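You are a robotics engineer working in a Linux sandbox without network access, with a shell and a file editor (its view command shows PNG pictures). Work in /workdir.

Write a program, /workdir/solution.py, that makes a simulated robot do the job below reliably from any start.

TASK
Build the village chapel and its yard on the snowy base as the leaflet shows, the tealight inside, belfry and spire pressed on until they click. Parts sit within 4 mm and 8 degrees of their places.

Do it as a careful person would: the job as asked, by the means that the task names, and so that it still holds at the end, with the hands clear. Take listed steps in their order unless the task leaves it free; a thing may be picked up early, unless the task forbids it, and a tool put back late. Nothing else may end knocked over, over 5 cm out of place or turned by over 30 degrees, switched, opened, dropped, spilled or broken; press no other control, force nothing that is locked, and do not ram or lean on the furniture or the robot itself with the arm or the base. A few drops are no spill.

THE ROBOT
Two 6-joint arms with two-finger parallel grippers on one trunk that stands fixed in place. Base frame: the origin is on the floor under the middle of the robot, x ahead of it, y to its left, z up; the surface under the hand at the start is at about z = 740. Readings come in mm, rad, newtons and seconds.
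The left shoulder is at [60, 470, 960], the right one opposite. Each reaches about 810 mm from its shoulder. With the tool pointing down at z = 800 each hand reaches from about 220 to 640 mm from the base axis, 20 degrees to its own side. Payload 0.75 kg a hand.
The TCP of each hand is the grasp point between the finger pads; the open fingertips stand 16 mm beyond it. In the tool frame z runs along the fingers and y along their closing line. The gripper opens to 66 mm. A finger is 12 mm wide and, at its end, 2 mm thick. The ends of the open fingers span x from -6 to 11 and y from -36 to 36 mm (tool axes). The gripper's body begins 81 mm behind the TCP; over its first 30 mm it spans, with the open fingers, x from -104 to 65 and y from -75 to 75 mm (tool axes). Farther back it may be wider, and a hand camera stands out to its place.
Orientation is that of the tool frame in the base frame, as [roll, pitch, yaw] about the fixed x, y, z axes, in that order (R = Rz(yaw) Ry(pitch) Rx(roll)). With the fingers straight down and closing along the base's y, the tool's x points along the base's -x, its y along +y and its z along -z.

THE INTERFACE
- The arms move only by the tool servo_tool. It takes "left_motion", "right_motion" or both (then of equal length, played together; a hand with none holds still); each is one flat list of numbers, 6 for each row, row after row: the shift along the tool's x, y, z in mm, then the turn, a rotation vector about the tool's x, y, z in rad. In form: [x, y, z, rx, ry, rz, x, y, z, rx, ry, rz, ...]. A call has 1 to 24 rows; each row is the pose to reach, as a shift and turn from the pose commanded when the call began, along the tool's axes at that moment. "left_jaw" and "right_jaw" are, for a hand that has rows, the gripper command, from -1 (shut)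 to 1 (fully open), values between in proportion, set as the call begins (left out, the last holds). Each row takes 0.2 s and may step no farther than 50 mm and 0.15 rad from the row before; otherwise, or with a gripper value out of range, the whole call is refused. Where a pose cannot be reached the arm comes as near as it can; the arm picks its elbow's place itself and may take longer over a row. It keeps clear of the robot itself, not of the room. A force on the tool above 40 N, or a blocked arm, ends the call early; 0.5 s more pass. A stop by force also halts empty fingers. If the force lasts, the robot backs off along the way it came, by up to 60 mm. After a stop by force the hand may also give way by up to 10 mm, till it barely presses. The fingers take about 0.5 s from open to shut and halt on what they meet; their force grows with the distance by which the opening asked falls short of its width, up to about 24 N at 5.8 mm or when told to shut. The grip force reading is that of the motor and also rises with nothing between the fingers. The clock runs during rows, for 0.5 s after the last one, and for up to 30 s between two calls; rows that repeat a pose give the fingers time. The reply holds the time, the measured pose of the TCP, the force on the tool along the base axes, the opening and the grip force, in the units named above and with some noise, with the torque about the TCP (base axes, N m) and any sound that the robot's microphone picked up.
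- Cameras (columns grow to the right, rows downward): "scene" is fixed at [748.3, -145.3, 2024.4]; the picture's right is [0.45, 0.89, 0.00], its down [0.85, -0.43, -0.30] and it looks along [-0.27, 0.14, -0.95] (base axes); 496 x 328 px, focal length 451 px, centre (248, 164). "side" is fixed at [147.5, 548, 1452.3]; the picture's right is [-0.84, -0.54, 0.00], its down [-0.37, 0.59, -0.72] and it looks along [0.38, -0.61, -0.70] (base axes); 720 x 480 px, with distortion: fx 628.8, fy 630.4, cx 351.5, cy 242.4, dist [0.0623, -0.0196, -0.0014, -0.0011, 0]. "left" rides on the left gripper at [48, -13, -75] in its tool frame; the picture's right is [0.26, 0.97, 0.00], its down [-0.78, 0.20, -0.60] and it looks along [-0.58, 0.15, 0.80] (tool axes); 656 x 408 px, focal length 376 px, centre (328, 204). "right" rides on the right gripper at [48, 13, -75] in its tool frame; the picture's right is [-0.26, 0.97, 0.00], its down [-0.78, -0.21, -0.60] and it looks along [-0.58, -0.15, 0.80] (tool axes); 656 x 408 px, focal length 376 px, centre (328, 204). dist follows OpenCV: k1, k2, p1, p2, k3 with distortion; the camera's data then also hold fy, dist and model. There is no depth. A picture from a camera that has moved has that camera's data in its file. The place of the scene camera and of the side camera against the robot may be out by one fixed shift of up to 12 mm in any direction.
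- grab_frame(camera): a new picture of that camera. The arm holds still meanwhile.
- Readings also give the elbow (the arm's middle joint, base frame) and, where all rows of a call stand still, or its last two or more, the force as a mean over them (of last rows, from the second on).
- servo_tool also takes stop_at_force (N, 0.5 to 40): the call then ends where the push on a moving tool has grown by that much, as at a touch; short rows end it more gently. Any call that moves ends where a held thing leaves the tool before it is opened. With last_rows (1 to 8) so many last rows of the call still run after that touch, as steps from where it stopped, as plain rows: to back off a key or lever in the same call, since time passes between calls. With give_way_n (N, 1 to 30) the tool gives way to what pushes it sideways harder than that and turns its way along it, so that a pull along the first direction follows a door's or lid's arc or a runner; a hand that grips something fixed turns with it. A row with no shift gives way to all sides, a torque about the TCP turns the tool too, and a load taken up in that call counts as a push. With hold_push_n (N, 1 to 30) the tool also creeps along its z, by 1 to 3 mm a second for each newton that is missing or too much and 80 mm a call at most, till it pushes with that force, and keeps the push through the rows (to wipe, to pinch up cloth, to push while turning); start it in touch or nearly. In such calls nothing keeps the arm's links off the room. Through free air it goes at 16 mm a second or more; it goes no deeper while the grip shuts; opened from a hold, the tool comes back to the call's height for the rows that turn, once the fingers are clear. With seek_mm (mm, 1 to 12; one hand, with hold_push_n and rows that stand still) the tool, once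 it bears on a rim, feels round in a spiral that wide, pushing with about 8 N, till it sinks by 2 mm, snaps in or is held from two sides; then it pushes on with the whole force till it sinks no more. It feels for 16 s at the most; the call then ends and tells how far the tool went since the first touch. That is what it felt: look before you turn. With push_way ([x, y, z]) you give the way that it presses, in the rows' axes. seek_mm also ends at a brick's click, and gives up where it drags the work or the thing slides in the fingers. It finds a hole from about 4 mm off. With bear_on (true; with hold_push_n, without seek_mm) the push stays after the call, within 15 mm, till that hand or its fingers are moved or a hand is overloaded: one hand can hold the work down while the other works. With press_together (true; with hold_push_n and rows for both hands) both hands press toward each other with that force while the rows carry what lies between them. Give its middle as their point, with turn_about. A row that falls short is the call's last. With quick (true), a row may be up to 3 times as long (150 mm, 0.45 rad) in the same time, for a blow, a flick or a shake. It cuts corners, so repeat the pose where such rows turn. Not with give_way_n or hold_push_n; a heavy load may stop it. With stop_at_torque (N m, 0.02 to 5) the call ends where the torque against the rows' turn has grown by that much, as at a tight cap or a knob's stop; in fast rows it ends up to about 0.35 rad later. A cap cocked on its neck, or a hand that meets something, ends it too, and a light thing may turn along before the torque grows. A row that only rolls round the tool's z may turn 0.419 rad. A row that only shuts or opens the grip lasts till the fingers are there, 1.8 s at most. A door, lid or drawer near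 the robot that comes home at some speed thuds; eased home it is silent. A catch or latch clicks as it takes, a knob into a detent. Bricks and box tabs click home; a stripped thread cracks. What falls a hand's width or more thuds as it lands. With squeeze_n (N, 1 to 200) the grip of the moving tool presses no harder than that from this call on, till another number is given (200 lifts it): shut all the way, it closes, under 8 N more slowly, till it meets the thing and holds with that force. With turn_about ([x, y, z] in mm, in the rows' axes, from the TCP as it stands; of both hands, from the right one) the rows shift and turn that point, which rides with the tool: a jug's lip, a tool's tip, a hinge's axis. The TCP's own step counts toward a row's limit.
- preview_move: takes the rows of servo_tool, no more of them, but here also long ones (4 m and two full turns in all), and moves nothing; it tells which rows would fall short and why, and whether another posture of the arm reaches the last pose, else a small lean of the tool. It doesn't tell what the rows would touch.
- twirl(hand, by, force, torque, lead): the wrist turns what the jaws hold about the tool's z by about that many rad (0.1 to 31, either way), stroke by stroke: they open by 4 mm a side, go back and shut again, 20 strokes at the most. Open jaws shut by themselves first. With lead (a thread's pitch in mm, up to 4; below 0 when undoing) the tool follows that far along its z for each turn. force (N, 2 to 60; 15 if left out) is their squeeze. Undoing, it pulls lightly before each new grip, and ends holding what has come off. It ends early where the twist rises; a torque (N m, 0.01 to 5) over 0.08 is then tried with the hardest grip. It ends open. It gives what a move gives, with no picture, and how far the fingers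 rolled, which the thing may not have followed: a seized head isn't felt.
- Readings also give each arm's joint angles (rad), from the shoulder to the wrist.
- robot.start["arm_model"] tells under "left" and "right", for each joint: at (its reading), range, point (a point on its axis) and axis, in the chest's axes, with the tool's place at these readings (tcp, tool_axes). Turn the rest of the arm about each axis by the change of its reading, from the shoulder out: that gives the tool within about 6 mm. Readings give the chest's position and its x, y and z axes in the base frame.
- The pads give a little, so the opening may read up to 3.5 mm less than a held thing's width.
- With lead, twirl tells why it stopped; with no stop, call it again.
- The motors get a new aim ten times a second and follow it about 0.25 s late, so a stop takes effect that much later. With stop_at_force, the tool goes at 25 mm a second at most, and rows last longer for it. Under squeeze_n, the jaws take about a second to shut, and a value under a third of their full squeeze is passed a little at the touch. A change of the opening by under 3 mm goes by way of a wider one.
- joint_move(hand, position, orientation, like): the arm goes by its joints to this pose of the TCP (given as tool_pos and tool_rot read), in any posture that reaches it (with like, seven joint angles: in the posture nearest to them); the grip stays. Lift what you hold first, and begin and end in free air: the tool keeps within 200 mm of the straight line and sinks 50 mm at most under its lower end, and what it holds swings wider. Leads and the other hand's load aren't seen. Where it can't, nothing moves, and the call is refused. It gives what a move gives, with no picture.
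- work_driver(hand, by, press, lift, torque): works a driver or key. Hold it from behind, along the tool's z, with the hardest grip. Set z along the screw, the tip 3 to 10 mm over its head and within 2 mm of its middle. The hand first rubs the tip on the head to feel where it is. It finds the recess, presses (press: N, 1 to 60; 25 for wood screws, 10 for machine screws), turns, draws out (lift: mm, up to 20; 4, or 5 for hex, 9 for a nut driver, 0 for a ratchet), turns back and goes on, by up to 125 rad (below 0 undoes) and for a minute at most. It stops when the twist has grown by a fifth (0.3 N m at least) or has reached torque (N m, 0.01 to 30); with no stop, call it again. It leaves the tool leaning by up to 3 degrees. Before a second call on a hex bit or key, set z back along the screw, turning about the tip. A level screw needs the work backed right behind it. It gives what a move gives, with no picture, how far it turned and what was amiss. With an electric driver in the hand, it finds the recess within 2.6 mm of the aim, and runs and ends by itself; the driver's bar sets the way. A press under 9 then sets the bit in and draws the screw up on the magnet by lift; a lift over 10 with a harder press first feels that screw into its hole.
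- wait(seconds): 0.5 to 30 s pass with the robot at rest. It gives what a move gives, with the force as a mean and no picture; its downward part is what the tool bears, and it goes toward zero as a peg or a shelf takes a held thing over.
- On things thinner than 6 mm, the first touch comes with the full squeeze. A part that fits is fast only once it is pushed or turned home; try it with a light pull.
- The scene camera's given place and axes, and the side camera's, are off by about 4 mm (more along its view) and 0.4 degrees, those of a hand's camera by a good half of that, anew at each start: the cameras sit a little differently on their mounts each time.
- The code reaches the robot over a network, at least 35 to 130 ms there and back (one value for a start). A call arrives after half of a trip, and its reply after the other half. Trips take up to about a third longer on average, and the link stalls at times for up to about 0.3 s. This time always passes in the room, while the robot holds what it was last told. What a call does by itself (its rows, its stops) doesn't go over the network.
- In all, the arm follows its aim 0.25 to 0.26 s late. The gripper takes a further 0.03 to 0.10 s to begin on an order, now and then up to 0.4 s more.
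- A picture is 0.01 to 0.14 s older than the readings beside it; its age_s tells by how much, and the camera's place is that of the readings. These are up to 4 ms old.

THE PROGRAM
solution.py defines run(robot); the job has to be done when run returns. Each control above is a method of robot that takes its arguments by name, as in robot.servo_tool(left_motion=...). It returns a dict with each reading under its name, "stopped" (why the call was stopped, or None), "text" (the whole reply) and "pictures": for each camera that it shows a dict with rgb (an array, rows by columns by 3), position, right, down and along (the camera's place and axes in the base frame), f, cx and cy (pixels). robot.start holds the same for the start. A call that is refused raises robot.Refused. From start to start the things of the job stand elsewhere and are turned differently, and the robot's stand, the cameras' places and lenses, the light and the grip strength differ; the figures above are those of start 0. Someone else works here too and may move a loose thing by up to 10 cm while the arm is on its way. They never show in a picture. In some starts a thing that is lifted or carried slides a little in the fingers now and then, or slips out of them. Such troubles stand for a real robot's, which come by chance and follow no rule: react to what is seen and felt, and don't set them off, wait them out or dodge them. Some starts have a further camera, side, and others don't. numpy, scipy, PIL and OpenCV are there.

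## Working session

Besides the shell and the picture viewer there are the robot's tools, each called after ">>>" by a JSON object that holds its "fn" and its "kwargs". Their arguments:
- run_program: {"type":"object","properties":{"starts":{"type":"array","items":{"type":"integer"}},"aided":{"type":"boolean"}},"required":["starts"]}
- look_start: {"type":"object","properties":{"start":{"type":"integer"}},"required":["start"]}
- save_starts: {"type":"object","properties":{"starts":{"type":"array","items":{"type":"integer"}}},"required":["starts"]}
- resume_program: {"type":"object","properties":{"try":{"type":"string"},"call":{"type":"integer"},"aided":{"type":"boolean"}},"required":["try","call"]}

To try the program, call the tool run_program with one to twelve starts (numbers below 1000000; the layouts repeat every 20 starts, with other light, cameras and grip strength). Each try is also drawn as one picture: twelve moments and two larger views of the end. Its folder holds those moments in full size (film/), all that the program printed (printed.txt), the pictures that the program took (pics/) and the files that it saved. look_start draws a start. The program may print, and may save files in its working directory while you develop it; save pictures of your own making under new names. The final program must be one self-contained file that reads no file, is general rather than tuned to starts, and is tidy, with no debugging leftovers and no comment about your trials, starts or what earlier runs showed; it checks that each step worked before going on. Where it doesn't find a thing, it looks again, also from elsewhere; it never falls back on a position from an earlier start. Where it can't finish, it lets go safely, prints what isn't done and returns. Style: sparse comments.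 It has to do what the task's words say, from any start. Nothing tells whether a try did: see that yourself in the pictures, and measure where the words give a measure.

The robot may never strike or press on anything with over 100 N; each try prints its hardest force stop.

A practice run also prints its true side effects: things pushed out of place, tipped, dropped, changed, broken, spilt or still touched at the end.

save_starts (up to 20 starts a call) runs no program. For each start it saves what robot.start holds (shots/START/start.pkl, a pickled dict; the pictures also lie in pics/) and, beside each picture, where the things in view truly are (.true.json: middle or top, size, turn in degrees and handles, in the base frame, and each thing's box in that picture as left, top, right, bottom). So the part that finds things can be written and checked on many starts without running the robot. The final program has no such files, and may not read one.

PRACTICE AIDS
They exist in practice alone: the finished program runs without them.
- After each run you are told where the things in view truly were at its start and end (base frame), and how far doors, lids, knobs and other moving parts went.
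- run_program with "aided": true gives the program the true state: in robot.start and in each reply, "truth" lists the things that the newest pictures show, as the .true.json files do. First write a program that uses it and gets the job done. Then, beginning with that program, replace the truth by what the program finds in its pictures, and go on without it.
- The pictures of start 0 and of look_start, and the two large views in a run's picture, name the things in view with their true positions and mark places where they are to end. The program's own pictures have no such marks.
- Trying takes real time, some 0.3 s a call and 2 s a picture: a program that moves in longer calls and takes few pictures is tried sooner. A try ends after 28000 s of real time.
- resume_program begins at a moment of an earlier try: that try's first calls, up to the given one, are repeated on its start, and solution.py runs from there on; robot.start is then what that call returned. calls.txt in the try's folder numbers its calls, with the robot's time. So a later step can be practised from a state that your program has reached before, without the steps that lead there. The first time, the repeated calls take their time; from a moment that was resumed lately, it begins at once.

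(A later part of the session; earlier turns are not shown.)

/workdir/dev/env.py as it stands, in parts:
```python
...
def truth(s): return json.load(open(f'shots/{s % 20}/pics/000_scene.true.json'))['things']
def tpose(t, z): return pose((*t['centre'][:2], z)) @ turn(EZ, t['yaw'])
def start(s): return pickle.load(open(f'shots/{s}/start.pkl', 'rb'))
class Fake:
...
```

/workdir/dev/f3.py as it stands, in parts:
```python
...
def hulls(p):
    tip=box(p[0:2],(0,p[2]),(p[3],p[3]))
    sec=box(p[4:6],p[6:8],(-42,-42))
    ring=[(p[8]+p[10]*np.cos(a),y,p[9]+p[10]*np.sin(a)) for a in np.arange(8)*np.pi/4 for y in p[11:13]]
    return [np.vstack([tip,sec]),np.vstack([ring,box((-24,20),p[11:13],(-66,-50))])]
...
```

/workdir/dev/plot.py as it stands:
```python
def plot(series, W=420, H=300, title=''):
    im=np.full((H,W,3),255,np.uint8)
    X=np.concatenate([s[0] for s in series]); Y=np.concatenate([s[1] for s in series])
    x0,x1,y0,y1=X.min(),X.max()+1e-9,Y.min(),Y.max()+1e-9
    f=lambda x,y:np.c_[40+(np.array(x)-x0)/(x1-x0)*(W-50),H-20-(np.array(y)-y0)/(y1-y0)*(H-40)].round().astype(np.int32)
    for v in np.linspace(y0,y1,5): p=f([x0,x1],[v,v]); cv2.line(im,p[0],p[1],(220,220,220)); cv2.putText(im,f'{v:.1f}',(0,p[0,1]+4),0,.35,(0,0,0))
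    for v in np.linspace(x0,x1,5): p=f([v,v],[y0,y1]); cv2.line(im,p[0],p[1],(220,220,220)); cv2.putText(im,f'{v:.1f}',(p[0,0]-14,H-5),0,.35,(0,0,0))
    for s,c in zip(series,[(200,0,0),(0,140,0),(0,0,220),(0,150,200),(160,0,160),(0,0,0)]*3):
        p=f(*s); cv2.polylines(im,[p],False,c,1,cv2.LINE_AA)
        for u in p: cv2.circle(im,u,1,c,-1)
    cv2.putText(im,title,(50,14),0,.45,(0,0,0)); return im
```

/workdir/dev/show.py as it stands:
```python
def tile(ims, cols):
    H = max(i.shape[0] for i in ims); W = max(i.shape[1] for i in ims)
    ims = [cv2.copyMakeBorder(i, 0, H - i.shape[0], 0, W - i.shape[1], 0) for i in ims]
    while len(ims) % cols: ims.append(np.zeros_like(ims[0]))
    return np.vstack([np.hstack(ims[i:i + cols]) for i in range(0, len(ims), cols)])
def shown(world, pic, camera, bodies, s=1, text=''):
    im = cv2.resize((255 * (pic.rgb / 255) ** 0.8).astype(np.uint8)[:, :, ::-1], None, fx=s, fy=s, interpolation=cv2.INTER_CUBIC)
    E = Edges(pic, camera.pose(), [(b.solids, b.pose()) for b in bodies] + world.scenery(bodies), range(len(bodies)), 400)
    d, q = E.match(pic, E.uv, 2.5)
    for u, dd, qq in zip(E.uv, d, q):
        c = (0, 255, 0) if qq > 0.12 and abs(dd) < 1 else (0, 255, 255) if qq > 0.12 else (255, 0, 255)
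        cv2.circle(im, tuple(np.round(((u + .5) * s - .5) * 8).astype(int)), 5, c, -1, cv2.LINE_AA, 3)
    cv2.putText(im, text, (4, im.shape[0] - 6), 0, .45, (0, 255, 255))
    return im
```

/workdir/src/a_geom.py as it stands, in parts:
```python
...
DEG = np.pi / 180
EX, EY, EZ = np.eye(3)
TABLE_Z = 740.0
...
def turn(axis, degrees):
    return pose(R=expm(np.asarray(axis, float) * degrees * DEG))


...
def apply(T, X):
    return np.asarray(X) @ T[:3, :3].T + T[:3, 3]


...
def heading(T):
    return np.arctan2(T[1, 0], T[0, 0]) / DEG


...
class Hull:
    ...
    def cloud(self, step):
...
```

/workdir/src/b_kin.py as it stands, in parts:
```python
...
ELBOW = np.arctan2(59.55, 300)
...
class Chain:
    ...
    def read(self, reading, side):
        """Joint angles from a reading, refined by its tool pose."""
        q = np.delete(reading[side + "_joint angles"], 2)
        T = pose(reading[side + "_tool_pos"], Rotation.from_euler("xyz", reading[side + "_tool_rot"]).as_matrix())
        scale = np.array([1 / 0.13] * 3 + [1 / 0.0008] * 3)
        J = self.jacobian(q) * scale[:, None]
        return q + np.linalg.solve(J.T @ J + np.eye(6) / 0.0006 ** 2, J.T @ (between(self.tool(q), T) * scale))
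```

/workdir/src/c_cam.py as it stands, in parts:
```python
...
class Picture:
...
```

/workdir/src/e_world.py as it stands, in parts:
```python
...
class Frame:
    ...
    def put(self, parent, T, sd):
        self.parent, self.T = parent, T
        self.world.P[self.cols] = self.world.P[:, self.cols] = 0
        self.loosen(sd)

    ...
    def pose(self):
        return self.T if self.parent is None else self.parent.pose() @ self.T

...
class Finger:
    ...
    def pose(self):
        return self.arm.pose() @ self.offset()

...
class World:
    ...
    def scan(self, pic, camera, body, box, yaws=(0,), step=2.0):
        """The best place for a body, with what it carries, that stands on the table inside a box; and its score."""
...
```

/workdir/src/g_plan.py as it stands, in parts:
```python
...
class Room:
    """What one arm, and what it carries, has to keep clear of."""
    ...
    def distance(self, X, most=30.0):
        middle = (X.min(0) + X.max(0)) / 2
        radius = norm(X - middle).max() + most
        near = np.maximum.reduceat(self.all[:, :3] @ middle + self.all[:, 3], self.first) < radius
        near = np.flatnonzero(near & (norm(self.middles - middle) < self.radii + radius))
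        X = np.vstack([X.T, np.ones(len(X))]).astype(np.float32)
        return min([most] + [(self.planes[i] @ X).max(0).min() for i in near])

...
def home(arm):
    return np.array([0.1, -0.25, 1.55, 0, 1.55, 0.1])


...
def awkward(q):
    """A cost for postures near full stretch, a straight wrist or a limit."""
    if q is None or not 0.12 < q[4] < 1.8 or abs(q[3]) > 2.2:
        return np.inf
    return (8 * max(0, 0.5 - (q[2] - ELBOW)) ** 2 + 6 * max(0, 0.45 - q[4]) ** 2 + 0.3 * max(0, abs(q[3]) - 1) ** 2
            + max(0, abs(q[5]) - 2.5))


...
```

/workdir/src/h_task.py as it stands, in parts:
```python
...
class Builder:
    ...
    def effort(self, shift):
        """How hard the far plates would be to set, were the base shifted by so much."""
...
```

```bash
cd /workdir; for s in 0 2; do echo == $s; grep -n "DRAW\|PLAN\|PLACED\|LOST\|text\|STOP" runs/021_start$s/log.txt | cut -c1-150; sed -n '/PLAN window/,$p' runs/021_start$s/log.txt | tail -22 | cut -c1-190; done
```

```text
== 0
46:[25 40s] DRAW 32
47:[25 40s] PLAN base right 1.0458163 [0, 0] [-20.   -1.1  -0.5] 40.0
59:[37 51s] PLAN tealight right 2.46 [300, 135] [ 0.  0. 19.] 25.0
62:[39 54s] PLAN tealight right 2.47 [345, 135] [ 0.  0. 19.] 25.0
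102:[71 85s] PLACED tealight [True, False] [ 0.    0.2  -0.65 -0.16 -0.04 -0.  ]
105:[72 86s] PLAN door gable left 0.75 [0, 0] [ 0.  0. 97.] 30.0
109:[75 90s] PLAN door gable left 0.75 [0, 0] [ 0.  0. 97.] 30.0
142:[105 119s] PLACED door gable [True, True] [ 0.02 -0.22 -0.9  -0.19 -0.25 -0.26]
145:[106 120s] PLAN window gable left 2.03 [0, 0] [-44.5   0.   56. ] 50.0
148:[108 123s] PLAN window gable left 2.03 [0, 0] [-44.5   0.   56. ] 50.0
[110 126s]   move left True at [609.  258.5 843. ] miss [ 1.15 -0.05  1.91] dq [-0. -2. -3.  2. -1. -5.] F [-6.2  1.6  0.7] gap 19.8
[111 127s]   view left window gable:67/94 rack:25/37 |u| 0.9 moved [-0.79  0.36  0.17 -0.05  0.01  0.04]
[112 127s]   move left True at [608.3 258.8 817.9] miss [ 0.21 -0.35 -0.23] dq [ 1. -0.  0. -2. -3.  3.] F [-3.7  1.   1. ] gap 19.8
[113 128s]   move left True at [608.2 259.6 815.8] miss [0.18 0.4  0.76] dq [ 0. -3.  1. -3. -1.  0.] F [-2.4  0.   1.2] gap 19.8
[114 128s]   move left True at [608.7 259.3 806.4] miss [0.63 0.09 0.36] dq [ 0.  1. -4. -2.  0. -2.] F [-6.   0.9  1.5] gap 19.8
[115 129s]   view left window gable:35/54 |u| 0.2 moved [-0.03 -0.01  0.02 -0.01  0.02  0.03]
[117 131s]   move left True at [607.8 258.9 817.3] miss [-1.22 -0.22 -3.22] dq [-0.  6.  0.  3.  3. -5.] F [ 6.2  0.  -3.1] gap 3.7
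[118 133s]   move left True at [606.9 258.6 837.3] miss [-0.84 -0.35 -2.03] dq [ 0.  5. -1.  2.  3. -2.] F [ 2.3 -1.1 -2.3] gap 3.7
[119 135s]   move left True at [589.1  70.9 842.8] miss [-0.99  0.61 -1.22] dq [  1. -10.  21.  -1. -10.  -5.] F [-3.3  0.9  0.3] gap 3.7
[120 136s]   view left window gable:41/57 base:90/90 |u| 2.4 moved [ 0.59  0.85  0.19  0.22 -0.06 -0.57]
[121 137s]   move left True at [590.1  70.8 831.6] miss [ 0.44 -0.41  2.6 ] dq [ 1. -4. -0. -1. -1. -4.] F [-2.7  0.9  2. ] gap 3.7
[122 140s]   move right True at [478.3 -25.5 857. ] miss [-1.78 -3.12 -5.77] dq [ 1.  7.  3. -4. 10.  1.] F [-4.  -6.3  0.6] gap 66.1
[123 141s]   view right window gable:162/187 base:145/145 |u| 1.9 moved [-1.03  0.83  0.3   0.15  0.24 -0.15]
[124 142s]   move left True at [589.6  69.5 826.3] miss [ 0.18 -0.63  2.28] dq [ 0. -1. -3.  1.  2. -0.] F [-2.1  2.3  2. ] gap 3.7
[126 143s]   view right window gable:171/191 base:141/143 |u| 0.8 moved [-0.01  0.42  0.01  0.07  0.02  0.18]
[126 143s]   view left window gable:37/54 base:53/56 |u| 1.1 moved [-0.02 -0.08 -0.18  0.02  0.03 -0.11]
[127 144s]   move left True at [589.5  70.2 820.8] miss [0.14 0.14 0.25] dq [-1. -1.  1.  2. -0. -7.] F [-4.9  1.5  1. ] gap 3.7
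[127 144s] peck 0 [-0.08  0.23 11.43  0.27 -0.08 -0.19]
[128 145s]   move left True at [589.9  70.  815.1] miss [ 0.55 -0.03 -0.02] dq [-1.  5. -9. -0.  4. -0.] F [-7.1  4.   1.5] gap 3.7
[129 145s]   view right window gable:178/190 base:134/134 |u| 1.9 moved [-0.54 -0.04  0.16 -0.04  0.   -0.06]
[129 145s] STUCK the place of the window gable is out of reach
[129 145s] saved end
== 2
43:[25 36s] DRAW 22
44:[25 36s] PLAN base right 0.69366366 [0, 0] [-20.   -1.1  -0.5] 20.0
56:[37 46s] PLAN tealight right 2.08 [120, 150] [ 0.  0. 19.] 15.0
59:[39 49s] PLAN tealight right 2.08 [345, 150] [ 0.  0. 19.] 15.0
92:[69 74s] PLACED tealight [True, True] [ 0.97 -0.39 -0.23  0.4   0.69  0.  ]
95:[70 75s] PLAN door gable left 0.64 [0, 0] [ 0.  0. 97.] 20.0
99:[73 79s] PLAN door gable left 0.63 [0, 0] [ 0.  0. 97.] 20.0
129:[103 106s] PLACED door gable [True, True] [-0.11 -0.11 -0.79 -0.05  0.02 -0.22]
132:[105 108s] PLAN window gable left 1.93 [0, 0] [-44.5   0.   56. ] 45.0
135:[107 111s] PLAN window gable left 1.93 [0, 0] [-44.5   0.   56. ] 50.0
[105 108s] PLAN window gable left 1.93 [0, 0] [-44.5   0.   56. ] 45.0
[106 110s]   move left True at [576.2 237.5 874.7] miss [-0.46  1.05  0.69] dq [-1. -7. 10.  0. -5.  0.] F [ 8.8 -5.   0.6] gap 66.0
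[107 111s]   view left window gable:99/129 rack:30/36 |u| 0.8 moved [ 1.83 -0.19  0.16  0.05 -0.02 -0.22]
[107 111s] PLAN window gable left 1.93 [0, 0] [-44.5   0.   56. ] 50.0
[108 113s]   move left True at [582.7 245.2 845.8] miss [-0.54  0.7  -0.96] dq [-0. -2.  4. -4. -3. -2.] F [ 0.5 -0.7  1.1] gap 19.7
[109 114s]   view left window gable:83/120 rack:16/16 |u| 1.3 moved [ 0.91  0.2   0.47 -0.13 -0.1  -0.05]
[110 114s]   move left True at [584.2 243.9 824.4] miss [ 0.64 -0.14  0.51] dq [ 1. -2. -0. -3. -4.  0.] F [-6.5  1.2  1.9] gap 19.7
[111 115s]   move left True at [583.6 243.8 820.3] miss [ 0.09 -0.25 -0.6 ] dq [ 1.  1. -0. -1. -2. -4.] F [-3.5  0.2  1.5] gap 19.7
[112 115s]   move left True at [583.1 244.1 810.9] miss [-0.41 -0.03 -1.04] dq [ 0.  2.  1.  1. -0. -5.] F [0.5 0.  0.8] gap 19.7
[113 116s]   view left window gable:82/119 |u| 0.6 moved [-0.17  0.02  0.15 -0.09 -0.01  0.02]
[115 117s]   move left True at [583.7 244.5 822.8] miss [ 0.19  0.49 -1.92] dq [-0.  4. -4. -5. -0. 10.] F [ 0.9 -0.1 -2.9] gap 4.1
[116 118s]   move left True at [582.8 244.5 842.6] miss [-0.93 -0.   -2.22] dq [ 0.  3.  2. -1.  0.  4.] F [ 1.1  0.4 -2.1] gap 4.1
[117 120s]   move left True at [541.9  30.3 848.7] miss [-0.25 -0.16  0.49] dq [ 0.  2. -6. -1.  5.  5.] F [-7.4  3.4  0.3] gap 4.1
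[118 121s]   view left window gable:43/48 base:66/66 |u| 0.6 moved [ 0.4   0.31  0.4   0.07 -0.43 -0.05]
[119 122s]   move left True at [542.   29.8 833.1] miss [-0.1  -0.62  0.05] dq [ 1.  2. -5. -2.  1.  5.] F [-5.3  3.2  1.5] gap 4.1
[120 124s]   move right True at [465.6 -46.  883.8] miss [ 0.15 -1.5  -7.52] dq [ -2.   8.  11.   3. -13.  -4.] F [-5.8 -4.9 -0.2] gap 66.1
[121 125s]   view right window gable:167/178 base:103/114 |u| 2.6 moved [-3.87 -0.    0.45  0.61  0.56  0.  ]
[122 126s]   move left True at [541.6  27.7 827.8] miss [-0.55 -0.07 -0.42] dq [  1.   5. -10.  -4.   8.   4.] F [-9.3  4.7  1.2] gap 4.1
[124 126s]   view right window gable:154/175 base:90/100 |u| 0.7 moved [-0.07 -0.17  0.12  0.07 -0.03 -0.12]
[124 127s]   view left window gable:40/48 base:48/48 |u| 0.8 moved [ 0.05  0.04  0.16 -0.02 -0.02  0.1 ]
[124 127s] STUCK the place of the window gable is out of reach
[124 127s] saved end
```

```bash
cd /workdir; python - <<'E'
import pickle
st=pickle.load(open('shots/0/start.pkl','rb'))
print([ (j['range']) for j in st['arm_model']['left']['joints']] if 'joints' in st['arm_model']['left'] else st['arm_model']['left'])
E
grep -n "DRAW\|PLAN\|LOST\|text\|STOP" runs/021_start3/log.txt | cut -c1-150; sed -n '/DRAW/,/drawn/p' runs/021_start3/log.txt | cut -c1-170;  grep "DRAW\|PLACED\|LOST\|text\|STOP\|peck\|seat" runs/021_start4/log.txt | cut -c1-150; tail -12 runs/021_start4/log.txt | cut -c1-170
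```

```text
{'at': [1.04388, 0.19722, 0.0, 1.24791, 0.00122, 1.70763, 1.04283], 'range': [[-3.05433, 3.05433], [-1.81514, 1.22173], [0.0, 0.0], [0.03491, 3.10669], [-3.05433, 3.05433], [-1.8326, 2.19911], [-3.05433, 3.05433]], 'point': [[60.0, 470.0, -48.1], [60.0, 470.0, 0.0], [60.0, 470.0, 0.0], [118.9, 368.7, 282.5], [218.7, 197.2, 307.6], [268.6, 111.4, 320.1], [267.9, 112.4, 215.4]], 'axis': [[0.0, 0.0, -1.0], [0.8644, 0.5028, 0.0], [0.0, 0.0, 0.0], [0.8644, 0.5028, 0.0], [-0.4989, 0.8576, -0.1254], [0.8645, 0.5027, -0.0012], [0.0066, -0.009, 0.9999]], 'slides': [False, False, False, False, False, False, False], 'tcp': [267.3, 113.2, 120.4], 'tool_axes': [[-1.0, 0.0004, 0.0058], [0.0005, 1.0, 0.009], [-0.0058, 0.009, -0.9999]]}
43:[25 35s] DRAW 22
44:[25 35s] PLAN base right 0.96 [0, 0] [-20.   -1.1  -0.5] 35.0
58:[39 47s] PLAN tealight right 2.48 [150, 135] [ 0.  0. 19.] 25.0
61:[41 50s] PLAN tealight right 2.49 [345, 135] [ 0.  0. 19.] 25.0
98:[74 79s] PLAN door gable left 0.82 [0, 0] [ 0.  0. 97.] 35.0
102:[77 83s] PLAN door gable left 0.82 [0, 0] [ 0.  0. 97.] 35.0
[25 35s] DRAW 22
[25 35s] PLAN base right 0.96 [0, 0] [-20.   -1.1  -0.5] 35.0
[26 37s]   move right True at [533.8  -4.9 805.7] miss [ 0.09 -1.75  0.57] dq [-1. -7.  9. -6. -1. -2.] F [-9.1 -6.1  1.6] gap 18.1
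[27 38s]   view right base:215/220 |u| 1.0 moved [-0.52  0.28 -0.17  0.03  0.14 -0.09]
[28 39s]   move right True at [532.9  -2.5 781.5] miss [-0.97  0.42 -0.71] dq [ 3. -0.  1. -5.  0.  1.] F [-7.3 -5.9  1.7] gap 18.1
[29 39s]   move right True at [533.7  -2.4 776.8] miss [-0.2   0.52 -2.39] dq [ 1.  7. -7. -3.  0.  1.] F [2.6 2.2 0.9] gap 18.1
[30 39s]   move right True at [533.6  -3.1 776.6] miss [-0.32 -0.22 -2.55] dq [-0.  7. -7.  0.  4.  6.] F [ 5.1  3.4 -1.9] gap 18.1
[31 40s]   move right True at [534.3  -2.6 772.1] miss [0.43 0.32 1.93] dq [ -1.  -8.  13.  11. -10. -10.] F [-6.2 -4.3  3.7] gap 18.3
[32 40s]   view right base:168/185 |u| 1.3 moved [-0.22  0.14  0.2   0.08  0.15 -0.04]
[33 41s]   move right True at [534.3  -3.  771.4] miss [ 0.41 -0.2   1.27] dq [-1. -4.  4.  1. -2.  1.] F [-8.2 -5.8  1.5] gap 18.3
[35 43s]   move right True at [520.1  -4.6 771.7] miss [ 7.66 -5.88  0.16] dq [-14.   3.  -7.  -2.  -0.  -4.] F [11.5  5.   0.4] gap 15.5
[37 44s]   move right True at [517.6  -3.5 808.1] miss [-1.01 -1.04 -5.67] dq [-1. 10. -3.  2.  5. -1.] F [ 3.1  1.8 -1.7] gap 18.3
[38 46s]   move right True at [509.1 -82.6 793.8] miss [-1.09 -1.13 -5.92] dq [-1. 11. -3. -0.  3. -2.] F [ 6.9  5.7 -1.8] gap 66.0
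[39 47s]   view right base:218/220 |u| 1.3 moved [-1.11 -3.36 -0.02  0.01  0.09 -0.46]
[39 47s] saved drawn
[25 35s] DRAW 0
[45 55s] peck 0 [ 0.21 -0.34 14.6  -0.06 -0.    0.  ]
[48 57s] seat [ 0.64 -0.8  -0.38 -0.2   0.18  0.03] [ -9.4 -11.6   2.4] 
[51 59s] seated [ 0.39 -0.62 -0.43 -0.57  0.39 -0.07]
[55 63s] PLACED tealight [True, True] [ 0.75 -0.17 -0.19  0.05  0.34  0.  ]
[78 86s] peck 0 [ 1.52  0.66 14.18  0.01 -0.2   0.16]
[80 87s] peck 1 [-0.01 -0.36  9.82  0.08  0.01  0.  ]
[83 90s] seat [ 0.88 -0.16 -1.07  0.04 -0.24  0.05] [-4.8  6.   3.1] 
[86 92s] seated [-0.02 -0.14 -1.07  0.04  0.23  0.09]
[90 95s] PLACED door gable [True, True] [ 0.05  0.03 -1.08  0.02  0.05  0.07]
[114 118s] peck 0 [ 1.48  0.42 12.29  0.02 -0.19  0.05]
[116 120s] peck 1 [ 1.58  0.15 11.73 -0.11 -0.08  0.12]
[120 123s] peck 2 [ 1.05  0.03 12.53 -0.06 -0.06  0.19]
[122 125s] peck 3 [-2.34 -0.38  7.42 -0.07  0.2   0.16]
[124 127s] peck 4 [ 1.   -1.25  9.59 -0.17 -0.39  0.23]
[128 131s] peck 5 [ 0.13 -1.51  9.87 -0.14 -0.22 -0.02]
[131 133s] seat [-0.27  0.22 -0.77  0.42 -0.27  0.06] [-1.4  1.8  2.3] 
[134 136s] seated [-0.31 -0.44 -0.72  0.54 -0.31 -0.19]
[138 139s] PLACED window gable [True, True] [-0.47 -0.01 -1.03  0.04 -0.13 -0.08]
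[162 166s] peck 0 [-0.41 -0.04 71.02 -0.17  0.41  0.04]
[168 171s] peck 0 [-0.22  0.45 38.59  0.11  0.17 -0.21]
[174 176s] peck 0 [-0.23 -0.04 35.76  0.15  0.03  0.13]
[177 180s] seat [ 0.67 -1.45  0.98 -0.33 -0.07  0.13] [ 0.1 -0.2  2.4] 
[178 181s] seat [ 1.11 -1.36  0.04 -0.2  -0.36 -0.08] [-0.7 -2.3  6.3] 
[181 183s] seated [ 0.81 -0.74 -0.57 -0.19 -0.14  0.23]
[185 186s] PLACED wall 1 [True, None] [ 0.69 -0.24 -0.79 -0.44  0.1   0.37]
[208 211s] peck 0 [-1.38 -0.08 70.06  0.03  0.24 -0.01]
[210 212s] peck 1 [-1.27 -0.21 70.43 -0.03  0.21  0.06]
[214 215s] peck 2 [ 0.12 -1.04 73.15 -0.24 -0.01 -0.09]
[220 219s] peck 0 [-1.24  0.76 38.77  0.27  0.23  0.02]
[226 223s] peck 0 [ 0.69 -0.13 35.44 -0.03 -0.05  0.03]
[229 227s] seat [ 0.81 -0.64 -0.5  -0.26  0.01  0.01] [ 0.2 -3.4  7.9] 
[232 229s] seated [ 0.49 -0.73 -0.48 -0.38  0.07 -0.16]
[236 232s] PLACED wall 2 [True, None] [ 0.29 -0.19 -0.13 -0.09  0.03 -0.2 ]
[257 256s] seat [ 1.35  2.01 -0.13  0.23  0.12 -0.28] [2.  3.1 5.2] 
[260 259s] seated [ 0.84  1.54 -0.75 -0.18  0.18 -0.2 ]
[264 262s] PLACED roof [True, True] [ 0.24  0.83 -0.69 -0.24 -0.18 -0.06]
[286 288s] peck 0 [ 0.21  0.52 15.26  0.06 -0.1   0.04]
[288 289s] peck 1 [-1.19  1.3  19.17  0.2   0.35 -0.16]
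[291 292s] seat [-0.51  0.47  2.06  0.34  0.1   0.09] [1.8 0.6 3.5] 
[292 293s]   text ['heard: snap'] {'heard': 'snap'}
[292 293s] seat [-0.15  1.07  1.05  0.5   0.19 -0.17] [-0.7 -1.9  4. ] snap
[297 297s] PLACED belfry [True, True] [-0.21 -0.16  0.88  0.5   0.24 -0.  ]
[321 324s] peck 0 [-0.76  0.01 11.87  0.08  0.11 -0.06]
[323 326s] peck 1 [ 0.67 -1.24 17.03 -0.29 -0.12 -0.04]
[327 329s] peck 2 [-0.25  0.04 12.14  0.    0.09 -0.08]
[330 332s]   text ['heard: snap'] {'heard': 'snap'}
[330 332s] seat [-0.11 -1.07 -0.01 -0.45 -0.03  0.15] [-3.  -4.8  4.4] snap
[335 336s] PLACED spire [True, True] [-0.09 -0.81  0.08  0.2   0.18  0.  ]
[361 365s] peck 0 [ 1.05 -0.19 10.72 -0.15 -0.11 -0.17]
[363 367s] peck 1 [ 1.63  0.55 10.6  -0.05 -0.11 -0.14]
[367 371s] peck 2 [ 0.79 -0.69 10.51 -0.07 -0.14 -0.32]
[370 374s] seat [ 0.07 -1.34  0.32 -0.21  0.14  0.14] [ 3.2 -1.3  4. ] 
[373 376s] seated [ 0.34 -1.25  0.52 -0.03 -0.14  0.04]
[377 379s] PLACED tree 1 [True, True] [ 0.01  0.03 -0.03  0.   -0.03  0.  ]
[403 407s] peck 0 [-1.23 -0.74 13.07 -0.14  0.2   0.03]
[406 410s] seat [-0.04  0.12  0.   -0.08 -0.03  0.11] [-1.9 -0.9  6.4] 
[409 412s] seated [-0.33  0.11  0.62 -0.21  0.23  0.21]
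[413 415s] PLACED tree 2 [True, True] [-0.16  0.1  -0.23 -0.04 -0.25  0.  ]
[436 442s] peck 0 [-0.58  1.2  10.47 -0.06  0.53  0.19]
[439 446s] seat [ 0.95 -0.34  0.01 -0.28 -0.19 -0.01] [ 0.9 -0.8  5.8] 
[442 448s] seated [ 1.21 -0.25  0.03 -0.38  0.06 -0.01]
[446 452s] PLACED tall tree [True, False] [ 0.01 -0.01 -0.08 -0.1  -0.02  0.  ]
[469 479s] peck 0 [-1.54 -0.35 11.44 -0.22  0.24  0.14]
[472 482s] seat [ 0.66 -1.21 -0.45 -0.18 -0.1   0.04] [ 1.4 -1.3  6.1] 
[475 485s] seated [ 0.35  0.17 -0.25  0.92 -0.04  0.37]
[479 488s] PLACED lantern [True, True] [ 0.24  0.09 -0.78 -0.06 -0.16  0.  ]
[502 513s] peck 0 [ 0.02  0.63 14.13  0.13  0.11 -0.18]
[505 517s] seat [-0.41  0.86 -0.71  0.15  0.06  0.02] [-0.4 -1.2  5.9] 
[508 519s] seated [-0.3   0.45 -0.67  0.12 -0.26 -0.  ]
[512 523s] PLACED snowman [True, True] [-0.24  0.18 -0.74  0.08 -0.   -0.  ]
[535 551s] peck 0 [-0.05 -0.22 12.77  0.01 -0.03  0.05]
[538 555s] seat [-1.58 -1.75  0.26 -0.35  0.31 -0.11] [-1.4 -1.1  5. ] 
[541 558s] seated [-0.82 -0.62 -0.3   0.28 -0.04  0.09]
[545 562s] PLACED fence 1 [True, True] [-0.35 -0.19 -0.43  0.19 -0.25 -0.07]
[554 574s]   move left True at [395.  181.  795.4] miss [1.21 0.06 2.96] dq [-2. -7.  0. -1.  1. -2.] F [ 4.9 -2.5 -2.6] gap 15.9
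[555 575s]   move left True at [393.5 181.6 784.1] miss [-0.32  0.66  0.66] dq [-0. -4.  5.  2. -4. -6.] F [ 1.  -0.9  1.8] gap 15.9
[556 576s]   view left fence 2:30/34 |u| 0.9 moved [-0.08 -0.33  0.1   0.04 -0.   -0.04]
[558 578s]   move left True at [394.8 181.2 800.9] miss [ 1.27 -0.46  3.07] dq [-1. -5. -5. -5.  7.  2.] F [ 0.2 -0.6 -3.7] gap 3.3
[559 578s]   move left True at [395.  181.1 825.2] miss [ 0.27 -0.11  2.31] dq [-1. -6.  2.  2. -0. -7.] F [-0.2  0.3 -2.7] gap 3.3
[560 581s]   move left True at [419.3 -81.5 820.4] miss [-0.04  1.01 -2.37] dq [-1.  6. -6.  1.  7. -0.] F [-6.3  8.9  1.2] gap 3.3
[561 582s]   view left ['fence 2', 'base'] None
[562 583s]   move left True at [419.2 -81.2 806.2] miss [-0.23  1.44 -1.65] dq [-1.  5. -6. -2. 10. -0.] F [0.1 0.7 0.9] gap 3.3
[563 587s]   move right True at [ 475.3 -164.   855.8] miss [-0.36 -2.22 -6.81] dq [-2. 16. -6. -4.  7.  3.] F [-8.3 -3.9 -0.3] gap 65.5
[564 587s]   view right fence 2:32/43 base:193/210 |u| 1.6 moved [ 0.62  1.36 -0.8   1.48 -0.62  0.36]
[564 587s] STUCK the place of the fence is out of reach
[564 587s] saved end
```

```bash
cd /workdir; python - <<'E'
p='src/g_plan.py'; s=open(p).read()
s=s.replace('''    if q is None or not 0.12 < q[4] < 1.8 or abs(q[3]) > 2.2:
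        return np.inf
    return (8 * max(0, 0.5 - (q[2] - ELBOW)) ** 2 + 6 * max(0, 0.45 - q[4]) ** 2 + 0.3 * max(0, abs(q[3]) - 1) ** 2
            + max(0, abs(q[5]) - 2.5))''','''    if q is None or not 0.12 < q[4] < 1.8 or abs(q[3]) > 2.2 or abs(q[5]) > 2.85 or q[1] > 1.175:
        return np.inf
    return (8 * max(0, 0.5 - (q[2] - ELBOW)) ** 2 + 6 * max(0, 0.45 - q[4]) ** 2 + 0.3 * max(0, abs(q[3]) - 1) ** 2
            + max(0, abs(q[5]) - 2.5) + 200 * max(0, q[1] - 1.1) ** 2)''')
open(p,'w').write(s)
E
cat >> dev/env.py <<'E'
def laid(s, j2=0):
    b = Builder(Fake(start(s))); w = b.world; tr = truth(s); Z = np.zeros(6)
    w['base'].put(None, tpose(tr[0], 760), Z); w['roof'].put(None, tpose(tr[6], 740), Z); w['tealight'].put(None, tpose(tr[1], 740), Z)
    w['rack'].put(None, tpose(dict(centre=(np.array(tr[7]['centre']) + tr[3]['centre']) / 2, yaw=tr[7]['yaw']), 756.4), Z)
    w['strip'].put(None, tpose(tr[13], 756.4), Z)
    pic = Picture(start(s)['pictures']['scene'])
    w['leaflet'].put(None, w.scan(pic, b.scene, w['leaflet'], ((630, 780), (-150, 200)), np.arange(-110, -69, 4), 1.5)[1], Z)
    w['belfry'].put(None, pose((440, -190, 740)), Z); w['spire'].put(None, pose((440, -265, 740)), Z)
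    for a in b.arms: a.caution = 0; a.error[1] = j2; a.q = home(a); a.now = None
    return b
E
cat > dev/t9.py <<'E'
exec(open('dev/env.py').read())
way=np.array([-0.98,0.2,0])
for s in range(20):
    b=laid(s,-0.02); base=b.base
    room, rim = Room(b.left, [base], alone=True), apply(base.pose(), base.hulls[0].cloud(8)); rim[:,2]=TABLE_Z+16
    out=[f'{b.effort(f*way):5.2f}/{room.distance(rim+f*way):2.0f}' for f in (0,15,30,44)]
    T=base.T.copy(); base.T=T@turn(EZ,8); r=b.effort(30*way); base.T=T
    print(s, T[:2,3], round(heading(T)), *out, f'rot8@30 {r:.2f}')
E
python dev/t9.py
```

```text
0 [546.  -9.] -91   inf/16   inf/16  0.14/15 -0.55/11 rot8@30 0.17
1 [502. -30.] -84   inf/11  0.89/16 -0.17/12 -0.34/-0 rot8@30 inf
2 [489. -20.] -101   inf/16   inf/16 -0.60/15 -0.84/ 1 rot8@30 -0.70
3 [541. -18.] -93   inf/16   inf/16  1.49/11 -0.44/-0 rot8@30 0.14
4 [490. -18.] -84 -0.03/16 -0.31/16 -0.48/16 -0.62/ 5 rot8@30 0.61
5 [486. -22.] -100   inf/16  0.33/16 -0.72/ 7 -0.86/-0 rot8@30 -0.69
6 [542. -28.] -85   inf/16   inf/16   inf/16  0.17/16 rot8@30 inf
7 [532. -24.] -92   inf/16   inf/14 -0.04/-0 -0.47/-2 rot8@30 0.63
8 [474. -25.] -86 -0.27/16 -0.41/16 -0.57/15 -0.69/ 2 rot8@30 -0.17
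9 [493. -25.] -81   inf/14   inf/16 -0.19/16 -0.37/16 rot8@30 inf
10 [504. -12.] -92 -0.18/16 -0.57/16 -0.68/14 -0.74/ 1 rot8@30 -0.43
11 [478.  -6.] -91 -0.62/16 -0.73/16 -0.84/16 -1.10/16 rot8@30 -0.69
12 [484. -24.] -100   inf/16  0.24/ 7 -0.73/-0 -0.86/-1 rot8@30 -0.68
13 [500. -11.] -95  1.58/16 -0.47/16 -0.55/16 -0.55/16 rot8@30 -0.55
14 [545.  -8.] -94   inf/16   inf/16   inf/16 -0.28/16 rot8@30 -0.28
15 [479. -35.] -91 -0.30/14 -0.42/14 -0.57/ 0 -0.68/-2 rot8@30 -0.25
16 [474. -24.] -94 -0.56/16 -0.66/11 -0.74/-0 -0.84/-0 rot8@30 -0.58
17 [520. -24.] -85   inf/16  0.76/16 -0.17/16 -0.32/16 rot8@30 inf
18 [534. -34.] -94   inf/16   inf/16   inf/16  0.04/16 rot8@30 inf
19 [524. -17.] -90   inf/16 -0.31/16 -0.43/16 -0.58/16 rot8@30 0.11
```

```bash
cd /workdir; cat > dev/t9.py <<'E'
exec(open('dev/env.py').read())
for s in (0,1,2,3,5,6,7,9,12,14,17,18):
    b=laid(s,-0.02); base=b.base
    room, rim = Room(b.left, [base], alone=True), apply(base.pose(), base.hulls[0].cloud(8)); rim[:,2]=TABLE_Z+16
    out=[]
    for a in (-12,0,12,25,40,55):
        way=np.array([-np.cos(a*DEG),np.sin(a*DEG),0]); far=0
        while far<44 and room.distance(rim+(far+2)*way)>4: far+=2
        out.append(f'{far:2d}:{b.effort(far*way):5.2f}')
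    print(s, base.T[:2,3], round(heading(base.T)), *out)
E
python dev/t9.py
```

```text
0 [546.  -9.] -91 44:-0.31 44:-0.43 44:-0.55 40:-0.58 26: 0.67 20:  inf
1 [502. -30.] -84 38: 1.08 36: 0.02 38:-0.29 42:-0.43 44:-0.57 38:-0.52
2 [489. -20.] -101 42:-0.64 40:-0.73 40:-0.77 42:-0.86 28:-0.58 22: 0.27
3 [541. -18.] -93 38: 1.32 38: 0.46 38: 0.06 40:-0.29 44:-0.49 34: 1.34
5 [486. -22.] -100 32:-0.55 32:-0.68 32:-0.75 34:-0.79 40:-0.86 34:-0.76
6 [542. -28.] -85 44:  inf 44:  inf 44: 0.14 44:-0.23 34:-0.10 26: 0.41
7 [532. -24.] -92 24:  inf 24: 1.11 24: 0.70 26: 0.28 30:-0.11 38:-0.47
9 [493. -25.] -81 44:  inf 44:-0.21 44:-0.37 44:-0.53 44:-0.60 44:-0.65
12 [484. -24.] -100 16: 0.67 16: 0.31 18:-0.17 18:-0.27 20:-0.42 16: 0.18
14 [545.  -8.] -94 44: 0.96 44: 0.09 44:-0.29 44:-0.42 44:-0.34 38: 1.63
17 [520. -24.] -85 44: 0.60 44:-0.21 44:-0.33 44:-0.43 44:-0.55 36:-0.43
18 [534. -34.] -94 44:  inf 44: 0.59 44: 0.03 44:-0.15 44:-0.07 44: 0.44
```

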